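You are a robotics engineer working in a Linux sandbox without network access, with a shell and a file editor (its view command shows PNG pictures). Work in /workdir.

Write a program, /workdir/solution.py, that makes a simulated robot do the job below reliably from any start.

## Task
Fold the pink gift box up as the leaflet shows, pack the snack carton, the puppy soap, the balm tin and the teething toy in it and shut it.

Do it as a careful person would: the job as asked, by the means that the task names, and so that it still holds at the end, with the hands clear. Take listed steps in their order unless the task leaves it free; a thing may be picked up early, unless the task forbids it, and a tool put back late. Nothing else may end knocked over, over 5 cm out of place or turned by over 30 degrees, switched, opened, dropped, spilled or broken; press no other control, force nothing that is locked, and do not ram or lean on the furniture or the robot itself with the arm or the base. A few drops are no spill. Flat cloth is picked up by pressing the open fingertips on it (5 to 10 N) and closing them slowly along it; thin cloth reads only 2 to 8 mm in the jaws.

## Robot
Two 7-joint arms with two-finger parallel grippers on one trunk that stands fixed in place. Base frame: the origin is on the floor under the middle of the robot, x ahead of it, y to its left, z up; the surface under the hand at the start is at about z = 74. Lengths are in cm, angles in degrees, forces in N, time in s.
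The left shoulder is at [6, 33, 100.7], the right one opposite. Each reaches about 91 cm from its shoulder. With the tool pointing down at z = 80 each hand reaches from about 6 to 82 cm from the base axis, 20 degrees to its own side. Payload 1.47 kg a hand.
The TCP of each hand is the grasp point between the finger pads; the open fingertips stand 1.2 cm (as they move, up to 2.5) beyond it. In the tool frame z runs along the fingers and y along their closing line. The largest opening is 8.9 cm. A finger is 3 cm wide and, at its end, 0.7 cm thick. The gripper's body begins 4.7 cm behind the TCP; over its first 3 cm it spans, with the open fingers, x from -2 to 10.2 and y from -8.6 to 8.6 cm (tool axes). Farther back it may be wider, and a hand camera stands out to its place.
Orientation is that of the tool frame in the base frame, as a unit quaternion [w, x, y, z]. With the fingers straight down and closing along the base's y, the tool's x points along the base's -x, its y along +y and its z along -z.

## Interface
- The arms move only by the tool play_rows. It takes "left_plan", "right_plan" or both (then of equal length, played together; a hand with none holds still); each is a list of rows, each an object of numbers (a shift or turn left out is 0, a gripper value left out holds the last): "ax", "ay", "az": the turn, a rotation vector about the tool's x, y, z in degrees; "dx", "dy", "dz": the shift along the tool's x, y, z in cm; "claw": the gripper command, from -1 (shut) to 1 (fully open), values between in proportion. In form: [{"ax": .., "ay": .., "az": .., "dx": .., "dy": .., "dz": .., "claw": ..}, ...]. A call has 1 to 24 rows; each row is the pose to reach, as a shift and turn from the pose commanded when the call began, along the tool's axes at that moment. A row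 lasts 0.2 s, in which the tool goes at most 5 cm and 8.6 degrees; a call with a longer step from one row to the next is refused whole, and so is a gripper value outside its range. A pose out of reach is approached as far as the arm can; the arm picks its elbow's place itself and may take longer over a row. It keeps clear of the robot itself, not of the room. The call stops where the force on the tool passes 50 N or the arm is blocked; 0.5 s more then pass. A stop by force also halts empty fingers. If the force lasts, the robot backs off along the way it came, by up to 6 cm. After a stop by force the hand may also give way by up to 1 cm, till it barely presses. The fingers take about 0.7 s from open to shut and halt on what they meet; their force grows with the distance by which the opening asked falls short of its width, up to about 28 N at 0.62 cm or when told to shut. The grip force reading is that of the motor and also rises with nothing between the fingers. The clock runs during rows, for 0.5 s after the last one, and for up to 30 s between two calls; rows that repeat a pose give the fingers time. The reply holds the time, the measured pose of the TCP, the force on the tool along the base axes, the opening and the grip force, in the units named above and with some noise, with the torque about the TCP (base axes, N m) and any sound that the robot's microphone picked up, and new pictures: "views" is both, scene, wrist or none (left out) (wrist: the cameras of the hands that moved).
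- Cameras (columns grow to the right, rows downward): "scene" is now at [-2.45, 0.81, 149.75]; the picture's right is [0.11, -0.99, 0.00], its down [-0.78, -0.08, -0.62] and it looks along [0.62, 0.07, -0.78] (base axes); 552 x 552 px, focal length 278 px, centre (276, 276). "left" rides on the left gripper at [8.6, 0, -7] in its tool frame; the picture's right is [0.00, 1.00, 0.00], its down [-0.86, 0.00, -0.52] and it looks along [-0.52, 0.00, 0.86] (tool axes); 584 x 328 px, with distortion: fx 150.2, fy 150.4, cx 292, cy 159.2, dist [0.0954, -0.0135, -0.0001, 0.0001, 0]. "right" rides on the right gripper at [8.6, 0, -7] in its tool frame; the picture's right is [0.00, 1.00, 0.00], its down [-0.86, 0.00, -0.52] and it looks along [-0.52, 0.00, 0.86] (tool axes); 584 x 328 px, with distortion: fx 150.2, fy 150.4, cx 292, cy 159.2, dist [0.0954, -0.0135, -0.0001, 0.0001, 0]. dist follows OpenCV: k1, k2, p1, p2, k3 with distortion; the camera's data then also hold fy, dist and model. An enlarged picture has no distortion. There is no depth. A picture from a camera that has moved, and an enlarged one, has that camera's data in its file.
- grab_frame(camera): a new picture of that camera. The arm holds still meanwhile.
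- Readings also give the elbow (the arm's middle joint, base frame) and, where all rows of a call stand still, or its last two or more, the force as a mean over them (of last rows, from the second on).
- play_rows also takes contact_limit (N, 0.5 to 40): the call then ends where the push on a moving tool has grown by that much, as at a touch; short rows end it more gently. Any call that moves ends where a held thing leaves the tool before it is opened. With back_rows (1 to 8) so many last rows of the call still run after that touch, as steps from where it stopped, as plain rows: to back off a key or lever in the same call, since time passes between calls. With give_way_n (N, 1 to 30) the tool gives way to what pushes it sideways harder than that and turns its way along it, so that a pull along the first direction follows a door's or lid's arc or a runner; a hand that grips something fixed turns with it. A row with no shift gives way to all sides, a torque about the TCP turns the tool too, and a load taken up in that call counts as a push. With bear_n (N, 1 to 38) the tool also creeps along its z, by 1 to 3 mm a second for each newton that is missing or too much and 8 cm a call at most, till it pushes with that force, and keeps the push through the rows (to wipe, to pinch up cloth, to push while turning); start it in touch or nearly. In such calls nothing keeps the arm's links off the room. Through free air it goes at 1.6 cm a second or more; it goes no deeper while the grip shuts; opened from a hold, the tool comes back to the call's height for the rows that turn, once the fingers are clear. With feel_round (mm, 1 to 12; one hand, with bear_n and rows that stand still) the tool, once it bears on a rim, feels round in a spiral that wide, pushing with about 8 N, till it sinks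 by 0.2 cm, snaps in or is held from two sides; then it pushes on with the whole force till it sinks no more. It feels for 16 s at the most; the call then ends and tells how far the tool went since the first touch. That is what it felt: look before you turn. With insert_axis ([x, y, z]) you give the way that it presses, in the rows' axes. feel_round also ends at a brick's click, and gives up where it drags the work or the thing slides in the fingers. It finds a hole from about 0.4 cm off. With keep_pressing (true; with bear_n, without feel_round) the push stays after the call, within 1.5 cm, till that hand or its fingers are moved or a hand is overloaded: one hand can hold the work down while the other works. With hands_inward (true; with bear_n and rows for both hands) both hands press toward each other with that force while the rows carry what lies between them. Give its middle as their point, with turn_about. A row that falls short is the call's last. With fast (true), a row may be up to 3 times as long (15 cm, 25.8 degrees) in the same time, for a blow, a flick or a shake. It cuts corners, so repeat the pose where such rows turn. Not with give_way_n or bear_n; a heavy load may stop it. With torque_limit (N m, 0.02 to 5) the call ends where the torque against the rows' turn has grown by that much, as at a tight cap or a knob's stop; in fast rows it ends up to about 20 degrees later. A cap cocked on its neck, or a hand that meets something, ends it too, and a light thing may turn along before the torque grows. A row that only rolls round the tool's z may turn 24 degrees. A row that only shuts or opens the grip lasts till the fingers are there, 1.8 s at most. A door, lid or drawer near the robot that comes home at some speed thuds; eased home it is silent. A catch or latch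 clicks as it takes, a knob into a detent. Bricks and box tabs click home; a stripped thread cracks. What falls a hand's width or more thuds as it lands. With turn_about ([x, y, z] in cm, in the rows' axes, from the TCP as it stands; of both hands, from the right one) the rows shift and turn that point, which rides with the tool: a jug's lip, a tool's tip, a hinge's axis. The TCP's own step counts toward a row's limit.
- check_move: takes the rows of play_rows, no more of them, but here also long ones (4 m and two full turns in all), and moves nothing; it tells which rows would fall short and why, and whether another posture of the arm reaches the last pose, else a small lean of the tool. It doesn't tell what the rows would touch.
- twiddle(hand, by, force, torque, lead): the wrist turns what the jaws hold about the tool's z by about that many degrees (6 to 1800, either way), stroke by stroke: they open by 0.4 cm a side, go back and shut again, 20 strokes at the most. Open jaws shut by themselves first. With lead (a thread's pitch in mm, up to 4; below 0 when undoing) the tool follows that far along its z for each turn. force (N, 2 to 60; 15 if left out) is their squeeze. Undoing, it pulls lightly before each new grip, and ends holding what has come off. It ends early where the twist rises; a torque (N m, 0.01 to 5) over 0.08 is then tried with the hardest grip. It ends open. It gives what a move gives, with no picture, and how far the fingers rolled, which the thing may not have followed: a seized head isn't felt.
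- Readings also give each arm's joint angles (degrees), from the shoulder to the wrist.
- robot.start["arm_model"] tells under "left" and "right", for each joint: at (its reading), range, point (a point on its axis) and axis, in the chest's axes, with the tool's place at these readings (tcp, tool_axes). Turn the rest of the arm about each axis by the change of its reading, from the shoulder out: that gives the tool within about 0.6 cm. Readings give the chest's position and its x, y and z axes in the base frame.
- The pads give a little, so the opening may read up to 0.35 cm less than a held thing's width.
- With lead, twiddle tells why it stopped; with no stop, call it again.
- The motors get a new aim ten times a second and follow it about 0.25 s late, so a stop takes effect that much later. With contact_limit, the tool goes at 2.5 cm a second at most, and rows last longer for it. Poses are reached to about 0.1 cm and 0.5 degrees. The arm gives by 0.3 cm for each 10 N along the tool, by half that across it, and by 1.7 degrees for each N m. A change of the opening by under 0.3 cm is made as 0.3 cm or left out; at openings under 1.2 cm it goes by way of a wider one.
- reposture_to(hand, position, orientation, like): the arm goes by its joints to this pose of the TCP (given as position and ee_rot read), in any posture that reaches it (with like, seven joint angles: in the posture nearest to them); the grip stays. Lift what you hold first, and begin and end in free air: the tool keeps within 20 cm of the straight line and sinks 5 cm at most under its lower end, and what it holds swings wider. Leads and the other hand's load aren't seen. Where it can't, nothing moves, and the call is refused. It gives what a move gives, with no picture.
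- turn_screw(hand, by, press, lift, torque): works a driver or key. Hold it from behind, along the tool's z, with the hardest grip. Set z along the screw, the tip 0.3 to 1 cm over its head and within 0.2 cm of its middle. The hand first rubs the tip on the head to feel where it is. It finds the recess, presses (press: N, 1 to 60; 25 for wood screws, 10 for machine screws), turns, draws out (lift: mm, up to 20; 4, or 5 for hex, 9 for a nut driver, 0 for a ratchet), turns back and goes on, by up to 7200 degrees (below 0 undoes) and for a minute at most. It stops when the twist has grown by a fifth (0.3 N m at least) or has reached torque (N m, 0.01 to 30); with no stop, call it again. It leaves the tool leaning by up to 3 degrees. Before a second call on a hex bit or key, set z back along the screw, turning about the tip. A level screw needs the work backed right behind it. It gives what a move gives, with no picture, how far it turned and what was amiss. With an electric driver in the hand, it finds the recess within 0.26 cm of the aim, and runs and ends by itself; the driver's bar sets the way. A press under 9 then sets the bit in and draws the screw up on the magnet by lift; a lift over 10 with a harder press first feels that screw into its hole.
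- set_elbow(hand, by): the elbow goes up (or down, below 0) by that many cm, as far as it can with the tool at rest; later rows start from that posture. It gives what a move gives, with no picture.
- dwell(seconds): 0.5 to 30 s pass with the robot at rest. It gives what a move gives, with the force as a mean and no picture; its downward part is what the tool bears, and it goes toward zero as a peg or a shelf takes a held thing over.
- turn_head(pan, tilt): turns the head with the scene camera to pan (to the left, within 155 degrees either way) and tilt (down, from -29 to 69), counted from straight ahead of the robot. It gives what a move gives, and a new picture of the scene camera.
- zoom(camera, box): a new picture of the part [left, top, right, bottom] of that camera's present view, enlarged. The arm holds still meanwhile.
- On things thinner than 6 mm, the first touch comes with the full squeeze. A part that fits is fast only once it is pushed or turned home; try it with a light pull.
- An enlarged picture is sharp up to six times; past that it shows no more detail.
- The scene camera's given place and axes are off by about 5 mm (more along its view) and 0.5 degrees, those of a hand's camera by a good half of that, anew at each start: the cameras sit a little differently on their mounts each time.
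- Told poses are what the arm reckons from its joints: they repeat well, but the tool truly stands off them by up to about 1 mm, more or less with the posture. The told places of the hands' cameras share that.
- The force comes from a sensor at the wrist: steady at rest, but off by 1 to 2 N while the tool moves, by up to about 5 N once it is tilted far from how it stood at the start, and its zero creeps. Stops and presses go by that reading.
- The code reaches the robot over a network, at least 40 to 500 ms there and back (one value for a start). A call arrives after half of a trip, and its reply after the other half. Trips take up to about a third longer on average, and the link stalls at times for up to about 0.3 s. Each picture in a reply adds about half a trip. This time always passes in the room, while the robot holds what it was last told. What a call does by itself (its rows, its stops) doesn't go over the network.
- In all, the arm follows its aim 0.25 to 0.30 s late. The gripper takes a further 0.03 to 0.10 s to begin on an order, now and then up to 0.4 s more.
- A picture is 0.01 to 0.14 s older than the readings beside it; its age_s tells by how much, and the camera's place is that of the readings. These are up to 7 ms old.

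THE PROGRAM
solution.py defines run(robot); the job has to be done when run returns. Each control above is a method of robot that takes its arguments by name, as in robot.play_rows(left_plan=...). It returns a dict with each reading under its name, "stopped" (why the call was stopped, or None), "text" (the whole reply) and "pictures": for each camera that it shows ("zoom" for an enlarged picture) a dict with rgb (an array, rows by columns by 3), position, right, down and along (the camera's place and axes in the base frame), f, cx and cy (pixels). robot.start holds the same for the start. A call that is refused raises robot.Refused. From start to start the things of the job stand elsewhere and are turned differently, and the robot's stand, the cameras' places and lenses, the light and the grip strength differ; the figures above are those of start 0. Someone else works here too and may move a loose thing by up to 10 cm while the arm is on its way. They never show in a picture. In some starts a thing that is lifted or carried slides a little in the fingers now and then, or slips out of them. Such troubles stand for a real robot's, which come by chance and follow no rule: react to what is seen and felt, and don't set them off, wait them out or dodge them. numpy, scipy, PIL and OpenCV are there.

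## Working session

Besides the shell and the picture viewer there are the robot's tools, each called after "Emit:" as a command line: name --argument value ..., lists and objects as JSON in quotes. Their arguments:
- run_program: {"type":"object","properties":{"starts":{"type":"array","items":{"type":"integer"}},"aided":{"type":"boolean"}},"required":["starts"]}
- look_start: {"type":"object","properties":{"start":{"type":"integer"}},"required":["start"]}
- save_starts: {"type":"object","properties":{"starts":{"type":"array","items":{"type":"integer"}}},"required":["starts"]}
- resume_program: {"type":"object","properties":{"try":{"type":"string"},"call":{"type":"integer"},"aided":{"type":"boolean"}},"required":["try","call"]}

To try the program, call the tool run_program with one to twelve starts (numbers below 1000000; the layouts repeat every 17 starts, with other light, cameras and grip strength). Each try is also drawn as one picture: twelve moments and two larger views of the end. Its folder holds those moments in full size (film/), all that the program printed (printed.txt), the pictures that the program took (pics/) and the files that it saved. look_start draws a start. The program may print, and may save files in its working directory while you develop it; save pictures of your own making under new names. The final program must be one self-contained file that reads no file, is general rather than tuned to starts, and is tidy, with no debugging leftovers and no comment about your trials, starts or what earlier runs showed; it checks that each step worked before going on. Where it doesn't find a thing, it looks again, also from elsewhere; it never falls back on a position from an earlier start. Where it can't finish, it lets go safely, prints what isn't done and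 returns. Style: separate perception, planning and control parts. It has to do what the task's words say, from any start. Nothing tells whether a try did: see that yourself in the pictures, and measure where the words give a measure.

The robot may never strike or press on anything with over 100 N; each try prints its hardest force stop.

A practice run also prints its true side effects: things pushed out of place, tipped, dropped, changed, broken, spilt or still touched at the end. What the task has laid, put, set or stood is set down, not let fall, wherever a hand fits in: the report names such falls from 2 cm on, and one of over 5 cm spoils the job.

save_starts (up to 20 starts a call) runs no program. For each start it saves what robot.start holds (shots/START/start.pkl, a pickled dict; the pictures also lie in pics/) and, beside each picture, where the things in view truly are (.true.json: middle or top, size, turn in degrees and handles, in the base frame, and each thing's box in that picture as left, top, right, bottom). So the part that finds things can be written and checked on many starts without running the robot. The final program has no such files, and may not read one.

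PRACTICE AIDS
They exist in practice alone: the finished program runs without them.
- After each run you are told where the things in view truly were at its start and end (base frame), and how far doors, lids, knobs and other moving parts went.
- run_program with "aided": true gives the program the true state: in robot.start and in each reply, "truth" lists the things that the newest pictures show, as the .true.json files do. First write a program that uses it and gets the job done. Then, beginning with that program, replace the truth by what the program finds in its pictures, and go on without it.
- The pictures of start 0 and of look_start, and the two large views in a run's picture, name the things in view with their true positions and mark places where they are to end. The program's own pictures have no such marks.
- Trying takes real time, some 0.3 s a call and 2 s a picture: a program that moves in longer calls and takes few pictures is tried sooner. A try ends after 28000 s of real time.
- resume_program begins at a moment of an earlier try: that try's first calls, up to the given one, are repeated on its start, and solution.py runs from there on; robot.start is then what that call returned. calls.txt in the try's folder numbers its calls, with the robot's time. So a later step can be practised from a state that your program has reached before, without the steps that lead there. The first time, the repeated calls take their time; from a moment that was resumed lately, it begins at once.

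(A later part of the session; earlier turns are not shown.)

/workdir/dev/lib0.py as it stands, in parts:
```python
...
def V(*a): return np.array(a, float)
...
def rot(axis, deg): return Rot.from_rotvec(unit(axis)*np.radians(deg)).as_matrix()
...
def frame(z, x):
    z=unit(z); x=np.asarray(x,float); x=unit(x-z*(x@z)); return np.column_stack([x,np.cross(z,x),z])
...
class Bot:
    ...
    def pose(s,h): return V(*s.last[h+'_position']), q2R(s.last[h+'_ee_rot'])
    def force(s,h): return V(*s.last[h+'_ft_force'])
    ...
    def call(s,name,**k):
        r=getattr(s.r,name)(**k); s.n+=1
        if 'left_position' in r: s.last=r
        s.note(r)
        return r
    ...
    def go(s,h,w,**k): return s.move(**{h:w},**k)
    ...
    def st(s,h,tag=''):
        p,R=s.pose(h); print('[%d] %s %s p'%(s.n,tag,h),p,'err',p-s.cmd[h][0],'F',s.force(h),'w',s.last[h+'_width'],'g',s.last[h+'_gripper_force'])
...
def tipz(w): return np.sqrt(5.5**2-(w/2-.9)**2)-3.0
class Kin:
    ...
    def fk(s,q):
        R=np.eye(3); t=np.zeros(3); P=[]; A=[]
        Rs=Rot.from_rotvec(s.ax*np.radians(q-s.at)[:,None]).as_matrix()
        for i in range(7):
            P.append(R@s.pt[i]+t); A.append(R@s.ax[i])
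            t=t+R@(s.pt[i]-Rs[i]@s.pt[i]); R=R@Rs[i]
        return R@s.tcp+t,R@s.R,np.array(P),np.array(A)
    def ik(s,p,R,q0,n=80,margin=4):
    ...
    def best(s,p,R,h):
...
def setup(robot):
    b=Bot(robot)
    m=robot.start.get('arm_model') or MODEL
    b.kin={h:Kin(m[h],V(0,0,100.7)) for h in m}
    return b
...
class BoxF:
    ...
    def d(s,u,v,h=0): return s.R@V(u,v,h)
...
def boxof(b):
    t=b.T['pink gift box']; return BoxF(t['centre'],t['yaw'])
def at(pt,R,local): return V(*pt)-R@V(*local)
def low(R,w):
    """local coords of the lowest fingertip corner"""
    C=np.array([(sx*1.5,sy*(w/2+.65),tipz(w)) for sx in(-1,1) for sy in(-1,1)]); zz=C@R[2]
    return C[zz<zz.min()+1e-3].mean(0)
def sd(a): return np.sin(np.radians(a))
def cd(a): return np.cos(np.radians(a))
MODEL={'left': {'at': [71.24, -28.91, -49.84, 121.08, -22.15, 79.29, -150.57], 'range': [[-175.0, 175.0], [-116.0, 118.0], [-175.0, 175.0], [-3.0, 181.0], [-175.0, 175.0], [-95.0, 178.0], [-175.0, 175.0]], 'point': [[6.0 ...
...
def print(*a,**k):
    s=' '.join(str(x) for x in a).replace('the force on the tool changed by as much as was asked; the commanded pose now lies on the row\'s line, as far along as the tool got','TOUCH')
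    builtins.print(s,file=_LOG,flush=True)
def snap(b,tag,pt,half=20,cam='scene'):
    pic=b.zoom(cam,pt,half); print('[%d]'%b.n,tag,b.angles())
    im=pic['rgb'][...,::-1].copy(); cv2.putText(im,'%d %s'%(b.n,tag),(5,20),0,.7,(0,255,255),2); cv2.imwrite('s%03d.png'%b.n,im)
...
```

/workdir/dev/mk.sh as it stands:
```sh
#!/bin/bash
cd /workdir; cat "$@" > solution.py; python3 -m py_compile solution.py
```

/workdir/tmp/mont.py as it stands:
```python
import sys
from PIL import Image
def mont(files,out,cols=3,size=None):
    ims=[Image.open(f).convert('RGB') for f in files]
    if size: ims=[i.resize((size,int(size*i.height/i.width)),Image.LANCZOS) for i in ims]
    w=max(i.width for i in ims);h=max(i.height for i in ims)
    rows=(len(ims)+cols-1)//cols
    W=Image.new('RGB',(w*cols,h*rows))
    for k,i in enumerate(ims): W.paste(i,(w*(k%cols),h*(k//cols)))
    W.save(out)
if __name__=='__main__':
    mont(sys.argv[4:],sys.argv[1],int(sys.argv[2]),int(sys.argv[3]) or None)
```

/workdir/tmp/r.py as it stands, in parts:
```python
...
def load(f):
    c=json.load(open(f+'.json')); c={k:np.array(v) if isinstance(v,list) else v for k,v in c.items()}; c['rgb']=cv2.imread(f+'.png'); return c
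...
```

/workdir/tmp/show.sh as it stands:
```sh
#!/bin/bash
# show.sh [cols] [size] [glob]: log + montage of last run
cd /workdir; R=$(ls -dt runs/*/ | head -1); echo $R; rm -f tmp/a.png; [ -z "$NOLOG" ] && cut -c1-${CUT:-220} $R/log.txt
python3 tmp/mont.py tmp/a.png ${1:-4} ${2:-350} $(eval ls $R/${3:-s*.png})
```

```bash
CUT=70 /workdir/tmp/show.sh 4 330 's*.png | sed -n "2p;3p;8p;9p"'
```

```text
runs/011_start5/
== outer 0 8
[2] pre box [55.9, 22.6, 74.1] y-87 t0 row=0 rbe=0 bw=0 rwt=-0 riw=-0 
  [4] stopped in row 9 (left hand): TOUCH
z0 0.004107639566143461
[ -3.05 -11.55  -0.02] [-7.   0.2  5.3]
[7] w box [55.9, 22.6, 74.1] y-87 t0 fw=-0 row=0 rbe=0 bw=0 lfe=0 rwt=
[ -3.11 -11.42   0.  ] [-6.2  1.6  1.2] -0.0
[ -3.17 -11.28   0.11] [-6.9  2.1  0.3] 1.0
[ -3.19 -11.22   0.21] [-7.5  1.9 -0.6] 2.2
[ -3.19 -11.19   0.42] [-7.7  1.9 -0.9] 4.1
[ -3.21 -11.13   0.61] [-7.4  1.9 -1. ] 5.9
[ -3.25 -11.05   0.85] [-7.4  2.2 -1.4] 7.9
[14] w box [56.3, 22.8, 74.1] y-88 t0 fw=8 row=0 rbe=0 bw=0 lfe=0 rwt=
== outer 10 8
[16] pre box [56.3, 22.8, 74.1] y-88 t0 row=0 rbe=0 bw=0 rwt=-0 fw=-0 
  [18] stopped in row 8 (left hand): TOUCH
z0 0.2092617357397586
[ -3.01 -10.95   0.38] [-2.9 -0.1  5.7]
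[21] w box [56.3, 22.8, 74.1] y-88 t0 fw=-0 row=0 rbe=0 bw=0 lfe=0 rwt
[ -3.09 -10.4    0.47] [-0.8 -0.6  2.5] -0.0
[23] w box [56.3, 22.8, 74.1] y-88 t0 fw=-0 row=0 rbe=0 bw=0 lfe=0 rwt
== inner 2 8
[25] pre box [56.3, 22.8, 74.1] y-88 t0 row=0 rbe=0 bw=0 rwt=-0 fw=-0 
  [27] stopped in row 10 (left hand): TOUCH
z0 0.016136574502993994
[ -2.98 -11.63   0.02] [-7.9  0.1  3.5]
[30] w box [56.3, 22.8, 74.1] y-88 t0 fw=-0 row=0 rbe=0 lfe=0 bw=0 rwt
[ -3.01 -11.6    0.02] [-7.4  0.1  2.4] 0.0
[ -3.05 -11.58   0.13] [-7.9  1.  -0.4] 0.9
[ -3.08 -11.54   0.25] [-7.5  1.2 -0.4] 2.3
[ -3.11 -11.51   0.46] [-7.5  1.6 -0.9] 4.2
[ -3.11 -11.48   0.65] [-8.2  2.7 -0.9] 6.2
[ -3.15 -11.42   0.89] [-7.2  1.1 -1.2] 8.4
[37] w box [56.4, 22.8, 74.1] y-89 t0 fw=8 row=0 rbe=0 lfe=0 bw=0 rwt=
== outer 5 14
[39] pre box [56.4, 22.9, 74.1] y-89 t0 row=0 rbe=0 bw=0 rwt=-0 fw=-0 
  [41] stopped in row 9 (left hand): TOUCH
z0 0.12718157276334807
[ -2.99 -10.39   0.35] [-3.7 -0.4  6.5]
[44] w box [56.4, 22.9, 74.1] y-89 t0 fw=-0 row=0 rbe=0 bw=0 lfe=0 rwt
[-3.01 -9.28  0.38] [-1.   0.6  2. ] -0.0
[-2.99 -7.6   0.48] [-0.2 -0.1 -0.2] -0.0
[47] w box [56.4, 22.9, 74.1] y-89 t0 fw=-0 row=0 rbe=0 lfe=0 bw=0 rwt
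```

View /workdir/tmp/a.png

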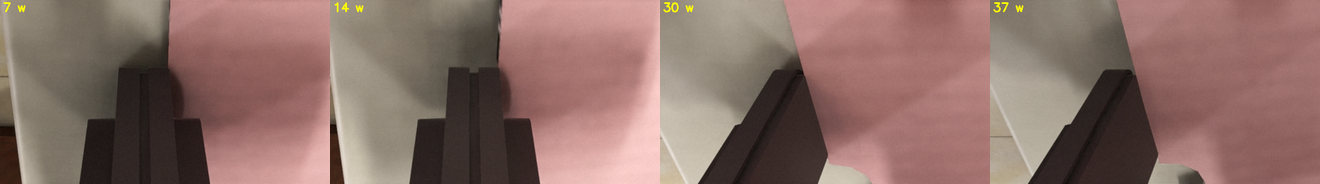

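```bash
cd /workdir
cat > dev/e03.py <<'EOF'
def run(robot):
    b=setup(robot)
    B=BoxF((55.9,22.6),-87.5)
    def look(tag=''): snap(b,tag,B(0,-4,3),15)
    b.go('right',[(b.cmd['right'][0]+V(-.7,-.4,0),None)]*5,bear_n=36,keep_pressing=True,insert_axis=[float(v) for v in b.cmd['right'][1].T@-Z]); b.st('right')
    R0=B.F((0,0,-1),(-1,0,0)); u0=-3
    sy=-np.sign((R0.T@B.v)[1])
    fw=lambda: b.T['front wall']['now']
    name,tilt,w,yy,F='inner',2,8.9,sy*4.45,12
    look('pre'); B=boxof(b)
    Rl=rot(B.u,tilt)@R0; loc=V(0,yy,tipz(w))
    P=lambda v,h: (at(B(u0,v,h),Rl,loc),Rl,w)
    tip=lambda: B.R.T@(b.pose('left')[0]+b.pose('left')[1]@loc-B.o)
    def rep():
        Bn=boxof(b); p=b.pose('left')[0]; f=b.force('left'); M=V(*b.last['left_wrist_torque'])+np.cross(p-Bn(0,-5.9,.13),f)/100
        print(tip(),f,fw(),'M %.3f'%(M@Bn.u),b.T['pink gift box']['tilt'])
    b.go('left',[P(-12.4,8),P(-12.4,.6)])
    b.go('left',P(-12.4,-.5),contact_limit=2,step=.08)
    z0=tip()[2]; print('z0',z0)
    b.go('left',[P(-11.6,z0-.03)],step=.12)
    ax=[float(v) for v in Rl.T@B.v]
    b.go('left',[(None,None)]*4,bear_n=F,insert_axis=ax); rep()
    for dz in (.9,.4,.4,.4,.4,.4):
        b.go('left',(b.cmd['left'][0]+Z*dz,Rl),bear_n=F,insert_axis=ax,step=.1); rep()
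        if abs(b.force('left')[0])<1: break
    b.go('left',[P(-13,tip()[2]),P(-13.5,1)],step=.3); rep(); look('rel'); B=boxof(b)
    if fw()<3: return
    r=4.5
    def Q(a):
        R=rot(B.u,np.clip(80-a,3,30))@R0
        return (at(B(u0,-5.9-r*cd(a)-.15*sd(a),max(.36,r*sd(a)-.1)),R,loc),R)
    Rl=rot(B.u,30)@R0
    b.go('left',[P(-13,1),P(-12.5,.36)])
    a0=0
    for A in (20,40,10,60,50,30,90,80,70,60,45,120,110,100,90,70,140,125,110,95,80):
        b.go('left',[Q(a) for a in np.linspace(a0,A,2+abs(A-a0)//6)]+[Q(A)]*2); rep(); a0=A
    look('end')
    for i in range(3): b.call('dwell',seconds=20); rep()
EOF
dev/mk.sh dev/lib0.py dev/e03.py
```

```text
(no output)
```

Emit:
resume_program --try "008_start5" --call 7 --aided true

```text
start 5: the program ran to its end; ended at 152 s after 41 calls; force stops 0; side effects: gift box is still touched; gift box front is still touched; picture: runs/012_start5/film.png
truly, at the start (base frame, cm): pink gift box middle [55.5, 22.3, 74.1], turned -88.0 degrees; snack carton middle [59.9, -24.0, 75.8], turned -159.0 degrees; pink gift box inside top [55.9, 22.3, 74.3], turned -88.0 degrees; puppy soap middle [65.9, -29.1, 75.7], turned -152.0 degrees; balm tin middle [60.9, -16.2, 75.7], turned -156.0 degrees; teething toy middle [54.9, -11.8, 75.7], turned -151.0 degrees; pink gift box right front ear middle [47.3, 10.8, 74.1], turned to -0.0 degrees (shut 90.0, open 0.0); pink gift box front wall middle [46.7, 21.9, 74.1], turned to 0.0 degrees (shut 90.0, open 0.0); pink gift box right outer wall middle [56.0, 10.6, 74.1], turned to -0.0 degrees (shut 90.0, open 0.0); pink gift box right wall top middle [56.1, 7.3, 74.1], turned to 0.0 degrees (shut 90.0, open 0.0); pink gift box right inner wall middle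 [56.3, 4.2, 74.1], turned to 0.0 degrees (shut 90.0, open 0.0); gift goods board middle [60.1, -20.7, 74.6], turned -156.0 degrees; pink gift box left front ear middle [46.4, 33.0, 74.1], turned to -0.0 degrees (shut 90.0, open 0.0); pink gift box right back ear middle [64.6, 11.6, 74.1], turned to 0.0 degrees (shut 90.0, open 0.0); pink gift box back wall middle [64.3, 22.7, 74.1], turned to -0.0 degrees (shut 90.0, open 0.0); pink gift box left outer wall middle [55.0, 34.0, 74.1], turned to -0.0 degrees (shut 90.0, open 0.0)
truly, at the end (base frame, cm): pink gift box middle [56.1, 22.7, 74.1], turned -89.0 degrees; snack carton middle [59.9, -24.0, 75.8], turned -159.0 degrees; pink gift box inside top [56.5, 22.7, 74.3], turned -89.0 degrees; puppy soap middle [65.9, -29.1, 75.7], turned -152.0 degrees; balm tin middle [60.9, -16.2, 75.7], turned -156.0 degrees; teething toy middle [54.9, -11.8, 75.7], turned -151.0 degrees; pink gift box front wall middle [49.7, 22.6, 77.0], turned to 79.5 degrees (shut 90.0, open 0.0); pink gift box right outer wall middle [56.3, 10.9, 74.2], turned to 0.0 degrees (shut 90.0, open 0.0); pink gift box right back ear middle [64.9, 11.7, 74.2], turned to 0.1 degrees (shut 90.0, open 0.0); pink gift box back wall middle [65.0, 22.8, 74.1], turned to 0.0 degrees (shut 90.0, open 0.0); pink gift box left front ear middle [49.6, 33.7, 76.9], turned to -1.1 degrees (shut 90.0, open 0.0); pink gift box right wall top middle [56.3, 7.7, 74.2], turned to -0.0 degrees (shut 90.0, open 0.0); pink gift box right front ear middle [49.8, 11.5, 76.9], turned to -1.1 degrees (shut 90.0, open 0.0); pink gift box left outer wall middle [56.0, 34.4, 74.2], turned to 0.0 degrees (shut 90.0, open 0.0); pink gift box right inner wall middle [56.3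, 4.5, 74.2], turned to -0.0 degrees (shut 90.0, open 0.0); pink gift box left wall top middle [56.0, 37.7, 74.2], turned to -0.0 degrees (shut 90.0, open 0.0)
truly, parts that move: pink gift box right front ear turns from 90 (shut) to 0 (open) degrees: -0 at the start, -4.7 to -0 on the way, -1.1 at the end; pink gift box front wall turns from 90 (shut) to 0 (open) degrees: 0 at the start, 0 to 137.1 on the way, 79.5 at the end; pink gift box right outer wall turns from 90 (shut) to 0 (open) degrees: -0 at the start, -0 to 0.1 on the way, 0 at the end; pink gift box right wall top turns from 90 (shut) to 0 (open) degrees: 0 at the start, 0 to 0 on the way, -0 at the end; pink gift box right inner wall turns from 90 (shut) to 0 (open) degrees: 0 at the start, 0 to 0 on the way, -0 at the end; pink gift box left front ear turns from 90 (shut) to 0 (open) degrees: -0 at the start, -4.7 to -0 on the way, -1.1 at the end; pink gift box right back ear turns from 90 (shut) to 0 (open) degrees: 0 at the start, 0 to 0.1 on the way, 0.1 at the end; pink gift box back wall turns from 90 (shut) to 0 (open) degrees: -0 at the start, -0 to -0 on the way, 0 at the end
```

```bash
CUT=90 /workdir/tmp/show.sh 4 330
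```

```text
runs/012_start5/
[1]  right p [59.04 16.51 76.39] err [0. 0. 0.] F [ 3.3  0.5 35.6] w 0.0 g 22.3
[3] pre box [55.9, 22.6, 74.1] y-87 t0 row=0 rbe=0 bw=0 rwt=-0 riw=-0 rfe=0 fw=0 rlw=0 l=-
  [5] stopped in row 9 (left hand): TOUCH
z0 0.03467240233325696
[ -3.04 -11.63   0.02] [-11.7   0.1   5.8] 0.0 M 0.120 0
[ -3.18 -11.44   0.52] [-11.2   1.9  -0.4] 4.8 M 0.096 0
[ -3.18 -11.4    0.87] [-10.8   1.8  -0.6] 8.4 M 0.125 0
[ -3.22 -11.31   1.21] [-10.7   2.   -1.2] 12.1 M 0.206 0
[ -3.22 -11.19   1.65] [-10.6   2.2  -1.1] 16.5 M 0.216 0
[ -3.22 -11.01   2.14] [-11.2   2.3   0.1] 21.4 M 0.265 0
[ -3.26 -10.81   2.55] [-9.6  2.3  0. ] 26.0 M 0.231 0
[ -2.69 -12.78   1.24] [ 0.2 -0.2  0.1] 6.9 M -0.037 0
[15] rel box [56.0, 22.7, 74.1] y-88 t0 fw=7 row=0 rbe=0 bw=0 lfe=0 rwt=-0 riw=-0 rfe=0 lo
[ -3.06 -10.38   1.28] [-5.1 -0.4 -1.6] 23.9 M 0.240 0
[-3.06 -9.59  2.65] [-4.7 -0.4 -1.4] 39.7 M 0.294 0
[ -3.01 -10.36   0.69] [-1.6 -0.1 -0.2] 20.6 M 0.054 0
[-3.16 -8.25  3.72] [-2.5  1.5 -2.1] 59.2 M 0.222 0
[-2.97 -8.94  3.35] [-2.4 -0.9 -0.3] 49.4 M 0.167 0
[-3.01 -9.83  2.14] [-0.9 -0.5  0.1] 35.2 M 0.037 0
[-3.07 -6.15  4.52] [-3.6  1.   0.9] 86.4 M 0.164 0
[-3.06 -6.83  4.39] [-2.3 -0.8  0.8] 79.3 M 0.138 0
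[-3.08 -7.57  4.13] [-1.8 -0.1  0. ] 69.5 M 0.118 0
[-3.1  -8.31  3.81] [-1.3  0.5 -0.1] 59.3 M 0.091 0
[-3.08 -9.13  3.09] [-1.1  0.6  0. ] 46.4 M 0.098 0
[-2.99 -3.79  4.08] [-2.6 -0.7  2.4] 116.3 M 0.149 0
[-3.11 -4.5   4.26] [-2.1  0.5  2. ] 107.4 M 0.097 0
[-3.13 -5.29  4.36] [-1.9  0.4 -0.2] 96.8 M 0.069 0
[-3.1  -6.09  4.41] [-1.4  0.3 -0.7] 86.9 M 0.054 0
[-3.12 -7.57  4.21] [-0.7 -0.1  0.2] 70.1 M 0.057 0
[-2.95 -2.64  2.99] [-4.7 -0.8  5. ] 137.1 M 0.301 0
[-2.99 -3.39  3.6 ] [-1.8  0.   1.8] 124.0 M 0.088 0
[-2.96 -4.49  4.06] [-1.9  0.7 -0.1] 108.2 M 0.067 0
[-2.96 -5.66  4.31] [-1.1  0.3 -0.2] 92.8 M 0.044 0
[-2.9  -6.8   4.26] [-0.2 -0.1  0. ] 79.5 M 0.002 0
[38] end box [56.2, 22.7, 74.1] y-89 t0 fw=80 row=0 rbe=0 bw=0 lfe=-1 rwt=-0 rfe=-1 low=0 
[-2.91 -6.81  4.26] [-0.6  0.1  0. ] 79.5 M 0.024 0
[-2.91 -6.81  4.26] [-0.7  0.3  0.1] 79.5 M 0.032 0
[-2.92 -6.81  4.26] [-0.7  0.4  0.1] 79.5 M 0.032 0
```

```bash
cd /workdir && tail -2 runs/012_start5/calls.txt
cat > dev/e03.py <<'EOF'
def run(robot):
    b=setup(robot)
    B=BoxF((56.15,22.7),-89)
    def look(tag=''): snap(b,tag,B(0,-4,3),15)
    R0=B.F((0,0,-1),(-1,0,0)); u0=-3
    sy=-np.sign((R0.T@B.v)[1])
    fw=lambda: b.T['front wall']['now']
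    w=8.9; loc=V(0,sy*4.45,tipz(w))
    look('pre'); B=boxof(b)
    tip=lambda: B.R.T@(b.pose('left')[0]+b.pose('left')[1]@loc-B.o)
    def rep(t=''):
        print(t,b.force('left'),fw(),b.T['left front ear']['now'],b.T['pink gift box']['tilt'])
    r=4.5
    def Q(a):
        R=rot(B.u,np.clip(80-a,3,30))@R0
        return (at(B(u0,-5.9-r*cd(a)-.15*sd(a),max(.36,r*sd(a)-.1+.3*(a>140))),R,loc),R)
    a0=80
    def to(A):
        nonlocal a0
        b.go('left',[Q(a) for a in np.linspace(a0,A,2+abs(A-a0)//7)]+[Q(A)]*2); rep(A); a0=A
    def dw(t): b.call('dwell',seconds=t); rep('dwell %d'%t)
    to(20); dw(20)
    to(138); dw(30); to(20); dw(20)
    to(138); to(20)
    to(155); to(20); dw(10)
    to(168); look('168'); to(20); dw(10)
    to(178); look('178'); to(20); dw(10); dw(30); dw(30)
    to(178); dw(30); dw(30); to(20); dw(10); dw(30); dw(30)
    look('end')
EOF
dev/mk.sh dev/lib0.py dev/e03.py
```

```text
47 131.4 s dwell
48 151.9 s dwell
```

Emit:
resume_program --try "012_start5" --call 44 --aided true

```text
start 5: the program ran to its end; ended at 458 s after 37 calls; force stops 0; side effects: gift box is still touched; picture: runs/013_start5/film.png
truly, at the start (base frame, cm): pink gift box middle [55.5, 22.3, 74.1], turned -88.0 degrees; snack carton middle [59.9, -24.0, 75.8], turned -159.0 degrees; pink gift box inside top [55.9, 22.3, 74.3], turned -88.0 degrees; puppy soap middle [65.9, -29.1, 75.7], turned -152.0 degrees; balm tin middle [60.9, -16.2, 75.7], turned -156.0 degrees; teething toy middle [54.9, -11.8, 75.7], turned -151.0 degrees; pink gift box right front ear middle [47.3, 10.8, 74.1], turned to -0.0 degrees (shut 90.0, open 0.0); pink gift box front wall middle [46.7, 21.9, 74.1], turned to 0.0 degrees (shut 90.0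, open 0.0); pink gift box right outer wall middle [56.0, 10.6, 74.1], turned to -0.0 degrees (shut 90.0, open 0.0); pink gift box right wall top middle [56.1, 7.3, 74.1], turned to 0.0 degrees (shut 90.0, open 0.0); pink gift box right inner wall middle [56.3, 4.2, 74.1], turned to 0.0 degrees (shut 90.0, open 0.0); gift goods board middle [60.1, -20.7, 74.6], turned -156.0 degrees; pink gift box left front ear middle [46.4, 33.0, 74.1], turned to -0.0 degrees (shut 90.0, open 0.0); pink gift box right back ear middle [64.6, 11.6, 74.1], turned to 0.0 degrees (shut 90.0, open 0.0); pink gift box back wall middle [64.3, 22.7, 74.1], turned to -0.0 degrees (shut 90.0, open 0.0); pink gift box left outer wall middle [55.0, 34.0, 74.1], turned to -0.0 degrees (shut 90.0, open 0.0)
truly, at the end (base frame, cm): pink gift box middle [56.3, 22.7, 74.1], turned -90.0 degrees; snack carton middle [59.9, -24.0, 75.8], turned -159.0 degrees; pink gift box inside top [56.7, 22.7, 74.3], turned -90.0 degrees; puppy soap middle [65.9, -29.1, 75.7], turned -152.0 degrees; balm tin middle [60.9, -16.2, 75.7], turned -156.0 degrees; teething toy middle [54.9, -11.8, 75.7], turned -151.0 degrees; pink gift box front wall middle [50.7, 22.8, 77.0], turned to 96.8 degrees (shut 90.0, open 0.0); pink gift box right outer wall middle [56.2, 11.0, 74.2], turned to 0.0 degrees (shut 90.0, open 0.0); pink gift box left front ear middle [48.9, 33.1, 77.1], turned to -45.3 degrees (shut 90.0, open 0.0); pink gift box right back ear middle [64.9, 11.5, 74.2], turned to 0.0 degrees (shut 90.0, open 0.0); pink gift box back wall middle [65.1, 22.6, 74.1], turned to 0.0 degrees (shut 90.0, open 0.0); pink gift box right wall top middle [56.2, 7.7, 74.2], turned to -0.0 degrees (shut 90.0, open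 0.0); pink gift box right front ear middle [48.8, 12.5, 77.1], turned to -45.3 degrees (shut 90.0, open 0.0); pink gift box left outer wall middle [56.4, 34.5, 74.2], turned to 0.0 degrees (shut 90.0, open 0.0); pink gift box right inner wall middle [56.1, 4.6, 74.2], turned to -0.0 degrees (shut 90.0, open 0.0); pink gift box left wall top middle [56.4, 37.7, 74.2], turned to -0.0 degrees (shut 90.0, open 0.0)
truly, parts that move: pink gift box right front ear turns from 90 (shut) to 0 (open) degrees: -0 at the start, -78.9 to -0 on the way, -45.3 at the end; pink gift box front wall turns from 90 (shut) to 0 (open) degrees: 0 at the start, 0 to 161.5 on the way, 96.8 at the end; pink gift box right outer wall turns from 90 (shut) to 0 (open) degrees: -0 at the start, -0 to 0.1 on the way, 0 at the end; pink gift box right wall top turns from 90 (shut) to 0 (open) degrees: 0 at the start, 0 to 0 on the way, -0 at the end; pink gift box right inner wall turns from 90 (shut) to 0 (open) degrees: 0 at the start, 0 to 0 on the way, -0 at the end; pink gift box left front ear turns from 90 (shut) to 0 (open) degrees: -0 at the start, -78.9 to -0 on the way, -45.3 at the end; pink gift box right back ear turns from 90 (shut) to 0 (open) degrees: 0 at the start, 0 to 0.1 on the way, 0 at the end; pink gift box back wall turns from 90 (shut) to 0 (open) degrees: -0 at the start, -0 to -0 on the way, 0 at the end
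```

```bash
CUT=90 /workdir/tmp/show.sh 4 330
```

```text
runs/013_start5/
[2] pre box [56.2, 22.7, 74.1] y-89 t0 fw=80 row=0 rbe=0 bw=0 lfe=-1 rwt=-0 rfe=-1 low=0 r
20 [-0.2  0.2  0.2] 71.4 -1.1 0
dwell 20 [-0.3  0.3  0.3] 71.4 -1.1 0
138 [-5.1 -1.4  4.6] 137.4 -5.2 0
dwell 30 [-4.3 -1.2  4.2] 137.7 -6.2 0
20 [-0.2  0.1  0.1] 82.0 -1.1 0
dwell 20 [-0.1  0.2  0.3] 82.0 -1.1 0
138 [-4.5 -1.9  4.3] 137.1 -4.7 0
20 [-0.2  0.1  0.4] 82.0 -1.1 0
155 [-12.9  -0.5  10.4] 146.7 -26.7 0
20 [-0.2  0.   0.5] 85.0 -11.5 0
dwell 10 [-0.2  0.1  0.5] 85.0 -11.5 0
168 [-9.9 -0.1 12.3] 159.9 -74.0 0
[16] 168 box [56.2, 22.7, 74.1] y-90 t0 row=0 fw=160 bw=0 rfe=-74 rbe=0 lfe=-74 low=0 rwt=
20 [-0.2  0.1  0.6] 90.7 -36.3 0
dwell 10 [-0.2  0.1  0.4] 90.7 -36.2 0
178 [-14.9   1.3  23.2] 161.5 -78.9 0
[22] 178 box [56.2, 22.7, 74.1] y-90 t0 row=0 fw=162 bw=0 rfe=-79 rbe=0 lfe=-79 low=0 rwt=
20 [-0.3 -0.2  0.6] 94.1 -41.3 0
dwell 10 [-0.2  0.   0.6] 94.1 -41.3 0
dwell 30 [-0.2  0.1  0.7] 94.1 -41.3 0
dwell 30 [-0.3  0.2  0.7] 94.1 -41.3 0
178 [-14.1   1.1  23.2] 161.5 -78.9 0
dwell 30 [-12.8   1.   22.9] 161.5 -78.9 0
dwell 30 [-11.8   1.   22.4] 161.4 -78.9 0
20 [-0.4  0.3  0.6] 96.8 -45.3 0
dwell 10 [-0.5  0.1  0.4] 96.8 -45.3 0
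dwell 30 [-0.4  0.2  0.5] 96.8 -45.3 0
dwell 30 [-0.6  0.2  0.5] 96.8 -45.3 0
[37] end box [56.3, 22.7, 74.1] y-90 t0 fw=97 row=0 lfe=-45 rbe=0 bw=0 rwt=-0 rfe=-45 low=
```

View /workdir/tmp/a.png

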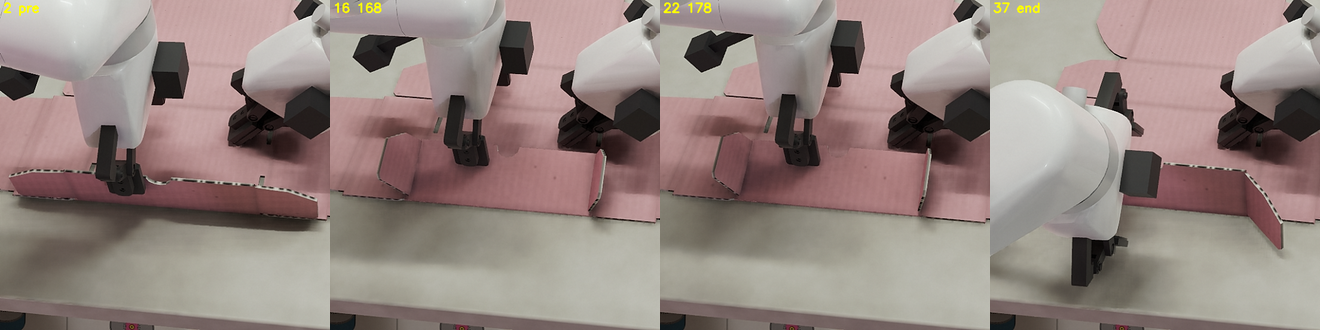

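```bash
cd /workdir
cat > tmp/k.py <<'EOF'
import os; os.chdir('/workdir/tmp')
exec(open('/workdir/dev/lib0.py').read()); print=builtins.print
rng=np.random.default_rng(0)
K={h:Kin(MODEL[h],V(0,0,100.7)) for h in MODEL}
for yaw in (-105,-90,-75):
  B=BoxF((55,25),yaw)
  for h,s in (('left',-1),('right',1)):
    for (u,hh,t) in ((17,1,0),(12,7,55),(8.5,4,0)):
        R=B.F((-s*sd(t),0,-cd(t)),(0,-1,0)); p=B(s*u,0,hh); S=[]
        for i in range(40):
            q,e=K[h].ik(p,R,[rng.uniform(0,170),rng.uniform(-40,40),rng.uniform(-90,90),100,rng.uniform(-90,90),70,rng.choice([-150,150])],40)
            if e==0 and abs(q[2])<110 and abs(q[4])<130 and q[5]>0: S.append(q)
        o=''
        for sg in(-1,1):
            T=[q for q in S if q[6]*sg>0]
            if T: q=min(T,key=lambda q:-K[h].fk(q)[2][3][2]+.3*max(0,abs(q[6])-155)); o+=' %s el%s'%(q.round().astype(int),K[h].fk(q)[2][3].round().astype(int))
        print(yaw,h[0],u,t,o)
EOF
python3 tmp/k.py; cat > tmp/r2.py <<'EOF'
import pickle,numpy as np,cv2
out=[]
for s in (0,1,8,9,12,15):
    c=pickle.load(open(f'/workdir/shots/{s}/start.pkl','rb'))['pictures']['scene']; S=3
    a,b=np.meshgrid(np.arange(90,-60,-1/S),np.arange(125,30,-1/S)); d=np.stack([b,a,0*a+74],-1)-c['position']; z=d@c['along']
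    im=cv2.remap(c['rgb'],(c['cx']+c['f']*(d@c['right'])/z).astype('f'),(c['cy']+c['f']*(d@c['down'])/z).astype('f'),cv2.INTER_LINEAR)[...,::-1].copy()
    for y in range(-40,90,20): cv2.line(im,((90-y)*S,0),((90-y)*S,999),(0,255,0) if y==0 else (200,200,0),1); cv2.putText(im,str(y),((90-y)*S,280),0,.35,(0,255,255))
    for x in range(40,125,20): cv2.line(im,(0,(125-x)*S),(999,(125-x)*S),(200,200,0),1); cv2.putText(im,str(x),(0,(125-x)*S),0,.35,(0,255,255))
    out.append(im)
cv2.imwrite('/workdir/tmp/a.png',np.vstack([np.hstack(out[:3]),np.hstack(out[3:])]))
EOF
python3 tmp/r2.py
```

```text
-105 l 17 0  [ 110  -79  -99  106  -81   78 -161] el[ 21  58 106] [  8  34 -18 111  16  37 145] el[ 26  32 122]
-105 l 12 55  [-22  47   0  84  41  90 127] el[ 29  42 117]
-105 l 8.5 0  [ 114  -75  -96  113  -78   78 -151] el[ 22  57 108] [ 22  26 -23 118  16  38 154] el[ 23  28 125]
-105 r 17 0  [  33   44   12   92  -11   45 -115] el[ 25 -19 118]
-105 r 12 55  [ 150 -104  -98  108 -113   32  -82] el[ 33 -43  93] [ 45  34  -5 108 112  32 135] el[ 21 -19 122]
-105 r 8.5 0  [  45   56    3   64   -3   60 -117] el[ 25 -14 113]
-90 l 17 0  [ 106  -61 -109  117  -69   62 -147] el[ 18  57 114] [ 17  29 -27 121  23  34 153] el[ 24  30 124]
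-90 l 12 55  [  93 -109  -87  104  -55   81 -165] el[13 61 92] [-16  36 -10 104  54  81 124] el[ 26  40 121]
-90 l 8.5 0  [ -24   23   24  124  -15   36 -170] el[ 21  38 126] [ 45  30 -46 122  34  41 156] el[ 21  23 124]
-90 r 17 0  [  42   48   -3   83    3   49 -142] el[ 25 -16 116]
-90 r 12 55  [ -15   65   61  105    4   10 -171] el[ 34 -36 111] [ 32  41   2  98  86  42 143] el[ 25 -21 120]
-90 r 8.5 0  [  42   60    7   57   -7   64 -132] el[ 26 -14 111]
-75 l 17 0  [ 100  -56 -108  126  -69   58 -130] el[ 15  57 116] [ 39  31 -48 130  41  36 155] el[ 22  25 124]
-75 l 12 55  [  81  -80 -105  127  -32   46 -171] el[  7  62 105] [-25  25  -1 123  62  67 124] el[ 21  40 125]
-75 l 8.5 0  [ -13   18   13  129   -7   34 -160] el[ 20  35 127] [ 49  27 -49 127  33  39 171] el[ 20  23 125]
-75 r 17 0  [  35   57    5   67   -5   56 -155] el[ 28 -17 112]
-75 r 12 55  [ 165  -83 -109   83  -23   39 -165] el[ 36 -36 103] [ 26  52   4  79  65  57 151] el[ 30 -21 115]
-75 r 8.5 0  [  45   67   -2   44    2   70 -152] el[ 27 -13 107]
```

View /workdir/tmp/a.png

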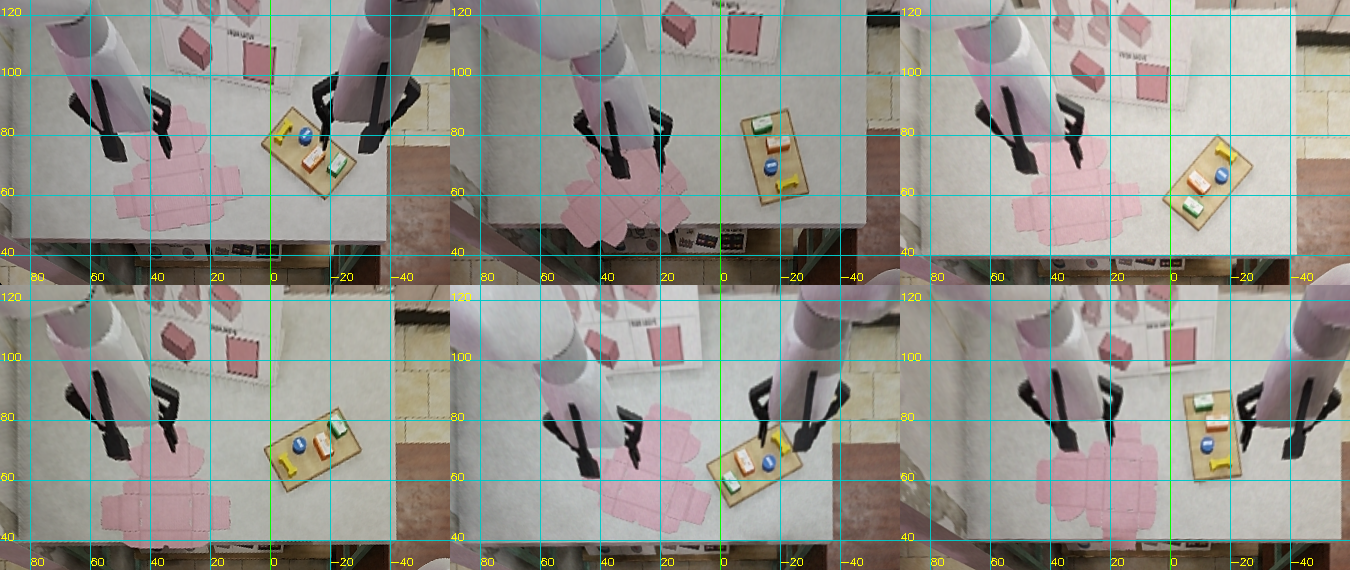

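```bash
cd /workdir
cat > dev/model.py <<'EOF'
def _mirror(P): return [(-u,v) for u,v in P][::-1]
def _sym(P): return list(P)+_mirror(P)
def _panels():
    D={}
    D['base']=(None,None,None,_sym([(8.83,-5.9),(8.83,5.9)]))
    D['front']=('base',(0,-5.9),(-1,0),_sym([(.01,-10.55),(.75,-10.85),(1.1,-11.65),(8.5,-11.65),(8.5,-5.9)]))
    D['back']=('base',(0,5.9),(1,0),_sym([(8.5,5.9),(8.5,11.73)]))
    D['lid']=('back',(0,11.73),(1,0),_sym([(7.75,11.73),(7.75,23.16)]))
    D['flap']=('lid',(0,23.16),(1,0),_sym([(7.25,23.16),(7.25,26.0),(6.95,27.15),(6.1,28.0),(4.95,28.3)]))
    ear=[(8.48,6.05),(13.7,6.1),(14,6.45),(14,9.85),(11.5,11.25),(8.48,11.45)]
    for s,n in((1,'R'),(-1,'L')):
        m=lambda P:[(s*u,v) for u,v in P][::s]
        ax=(0,-s)
        D['fear'+n]=('front',(s*8.48,0),ax,m([(u,-v) for u,v in ear][::-1]))
        D['bear'+n]=('back',(s*8.48,0),ax,m(ear))
        D['outer'+n]=('base',(s*8.83,0),ax,m([(8.83,-6),(14.65,-6),(14.65,6),(8.83,6)]))
        D['top'+n]=('outer'+n,(s*14.65,0),ax,m([(14.65,-5.65),(15.31,-5.62),(15.31,5.62),(14.65,5.65)]))
        D['inner'+n]=('top'+n,(s*15.31,0),ax,m([(15.31,-5.62),(20.9,-5.3),(20.9,5.3),(15.31,5.62)]))
        D['wing'+n]=('lid',(s*7.75,0),ax,m([(7.75,12),(8.9,12.15),(9.9,12.8),(11.2,14.4),(12.6,16.8),(12.6,20.75),(7.75,22.35)]))
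    return D
PANELS=_panels()
def panel_frames(A):
    F={}
    for n,(par,pt,ax,_) in PANELS.items():
        if par is None: F[n]=(np.eye(3),V(0,0,.13)); continue
        R,t=F[par]; Q=rot(V(*ax,0),A.get(n,0)); c=V(*pt,0)
        F[n]=(R@Q,t+R@(c-Q@c))
    return F
def _cub(x0,x1,y0,y1,z0,z1,d=.5):
    g=np.stack(np.meshgrid(*[np.linspace(a,b,max(2,int(abs(b-a)/d)+1)) for a,b in((x0,x1),(y0,y1),(z0,z1))],indexing='ij'),-1)
    m=np.ones(g.shape[:3],bool); m[1:-1,1:-1,1:-1]=False
    return g[m]
def _bar(a,b,r,xw):
    return np.vstack([_cub(-xw,xw,-r,r,-r,r,1.0)+V(0,*(V(*a)+(V(*b)-V(*a))*t)) for t in np.linspace(0,1,8)])
def hand_parts(w):
    t=tipz(w); h=w/2; P={}
    for s in(1,-1):
        S=V(1,s,1)
        P['pad%+d'%s]=_cub(-1.5,1.5,h,h+.66,t-4,t,.3)*S
        P['plate%+d'%s]=_cub(-.75,.75,h+.6,h+1.25,t-4.5,t-.9,.3)*S
        k=(h+4.4-.09*w,t-6.9-.13*w)
        P['link%+d'%s]=np.vstack([_bar((h+1.05,t-4.6),k,.55,.7),_bar(k,(3.5,-9.5),.55,.7),_bar((h+1.05,t-4.6),(2,-7.5),.5,1.35)])*S
    P['body']=np.vstack([_cub(-x,x,-5,5,z,z-.01,.7) for z in np.arange(-4.7,-26,-.8) for x in [min(3.8,2.1+(-4.7-z)*.17)]])
    P['box']=_cub(-5.6,-3.2,-1.6,1.6,-12.2,-8.1)
    P['cam']=np.vstack([_cub(-1.3,1.3,-1.25,1.25,-1.3,1.3)@rot(Y,-31).T+V(9.1,0,-8.3)]+[_cub(-.5,.5,-.5,.5,-.5,.5)+V(8.5-5*t,0,-9.2-3.3*t) for t in np.linspace(0,1,7)])
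    return P
def poly_dist(L,poly):
    poly=np.array(poly,float); a=poly; e=np.roll(poly,-1,0)-a; d=L[:,None,:2]-a
    t=np.clip((d*e).sum(-1)/(e*e).sum(-1),0,1); dd=np.linalg.norm(d-t[...,None]*e,axis=-1).min(1)
    cr=((a[:,1]>L[:,1:2])!=((a+e)[:,1]>L[:,1:2]))&(d[...,0]<e[:,0]*d[...,1]/np.where(e[:,1]==0,1e-9,e[:,1]))
    dd[cr.sum(1)%2==1]=0
    return np.hypot(dd,L[:,2])-.13
def clear(p,R,w,A,skip=(),n=3):
    F=panel_frames(A); o=[]
    for k,P in hand_parts(w).items():
        Q=p+P@R.T
        if not k.startswith(('pad','plate')): o.append((Q[:,2].min(),k,'table'))
        for nm,(Rp,t) in F.items():
            if k.startswith(('pad','plate')) and nm in skip: continue
            o.append((poly_dist((Q-t)@Rp,PANELS[nm][3]).min(),k,nm))
    return [(round(float(d),2),a,b) for d,a,b in sorted(o)[:n]]
def hand_gap(a,b):
    from scipy.spatial import cKDTree
    Q=[p+np.vstack(list(hand_parts(w).values()))@R.T for p,R,w in(a,b)]
    return cKDTree(Q[0]).query(Q[1])[0].min()
def lean(tilt,toward,cam):
    """box-frame rotation: hand leans by tilt toward azimuth `toward` (deg from +u), camera at azimuth cam"""
    return rot(V(-sd(toward),cd(toward),0),tilt)@frame(-Z,V(cd(cam),sd(cam),0))
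EOF
cat > tmp/k.py <<'EOF'
import os; os.chdir('/workdir/tmp')
exec(open('/workdir/dev/lib0.py').read()+open('/workdir/dev/model.py').read()); print=builtins.print
K={h:Kin(MODEL[h],V(0,0,100.7)) for h in MODEL}
B=BoxF((50,20),-90)
for tilt,tw,cam in ((45,-45,45),(50,-45,45),(50,-30,60),(50,-60,30),(55,-20,70),(45,-70,10)):
    R=lean(tilt,tw,cam); p=at(V(6,-2,.26),R,low(R,0))
    print(tilt,tw,cam,clear(p,R,0,dict(back=140,lid=8),('base',),2),min(clear(p,R,0,dict(back=a),('base',),1) for a in range(0,140,20)),K['right'].best(B(*p),B.R@R,'right').round())
for tilt,tw,cam,u,v in ((30,0,0,5,0),(35,0,0,5,0),(40,0,0,5,0),(25,0,0,3,0),(30,0,0,3,0)):
    R=lean(tilt,tw,cam); p=at(V(u,v,.26),R,low(R,0))
    print(tilt,u,clear(p,R,0,dict(back=83,front=138),('base',),2),clear(p,R,0,dict(back=88,front=88,outerR=90,topR=90,innerR=90,fearR=90,bearR=90),('base',),2),K['right'].best(B(*p),B.R@R,'right').round())
EOF
python3 tmp/k.py
```

```text
45 -45 45 [(-0.12, 'body', 'lid'), (-0.12, 'link-1', 'wingR')] [(1.34, 'plate+1', 'outerR')] [ 63.  41. -17. 125.  -8. -31. 109.]
50 -45 45 [(-0.13, 'link-1', 'wingR'), (-0.13, 'body', 'wingR')] [(0.79, 'link+1', 'fearR')] [ 65.  45. -18. 126.  -5. -39. 108.]
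50 -30 60 [(-0.12, 'body', 'wingR'), (-0.11, 'link-1', 'wingR')] [(0.79, 'link+1', 'fearR')] [ 59.  48. -24. 121. -36. -45. 120.]
50 -60 30 [(-0.12, 'link-1', 'wingR'), (-0.12, 'body', 'wingR')] [(0.79, 'link+1', 'fearR')] [  72.   39.  -24.  108. -142.   12. -101.]
55 -20 70 [(-0.13, 'link-1', 'wingR'), (-0.11, 'body', 'wingR')] [(0.12, 'link+1', 'outerR')] [ 60.  57. -33. 113. -46. -60. 126.]
45 -70 10 [(-0.12, 'body', 'wingR'), (-0.11, 'body', 'flap')] [(1.59, 'link+1', 'front')] [  72.   39.  -24.  108.  -98.   11. -127.]
30 5 [(-0.01, 'link+1', 'front'), (0.25, 'plate+1', 'front')] [(-0.02, 'link+1', 'innerR'), (-0.02, 'link-1', 'innerR')] [ 78.  51. -44.  97.  83.  50.  80.]
35 5 [(-0.07, 'link+1', 'front'), (0.25, 'plate+1', 'front')] [(-0.06, 'link+1', 'innerR'), (-0.06, 'link-1', 'innerR')] [ 79.  51. -46.  99.  92.  52.  73.]
40 5 [(-0.04, 'link+1', 'front'), (0.25, 'plate+1', 'front')] [(-0.12, 'link+1', 'innerR'), (-0.12, 'link-1', 'innerR')] [ 79.  52. -48. 101. 100.  56.  67.]
25 3 [(-0.03, 'link+1', 'front'), (0.25, 'plate+1', 'front')] [(0.99, 'body', 'lid'), (1.04, 'link-1', 'lid')] [ 26.  46.  23.  96.   6.  24. 125.]
30 3 [(-0.01, 'link+1', 'front'), (0.25, 'plate+1', 'front')] [(0.86, 'body', 'topR'), (0.86, 'body', 'innerR')] [ 78.  53. -44.  93.  83.  50.  83.]
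```

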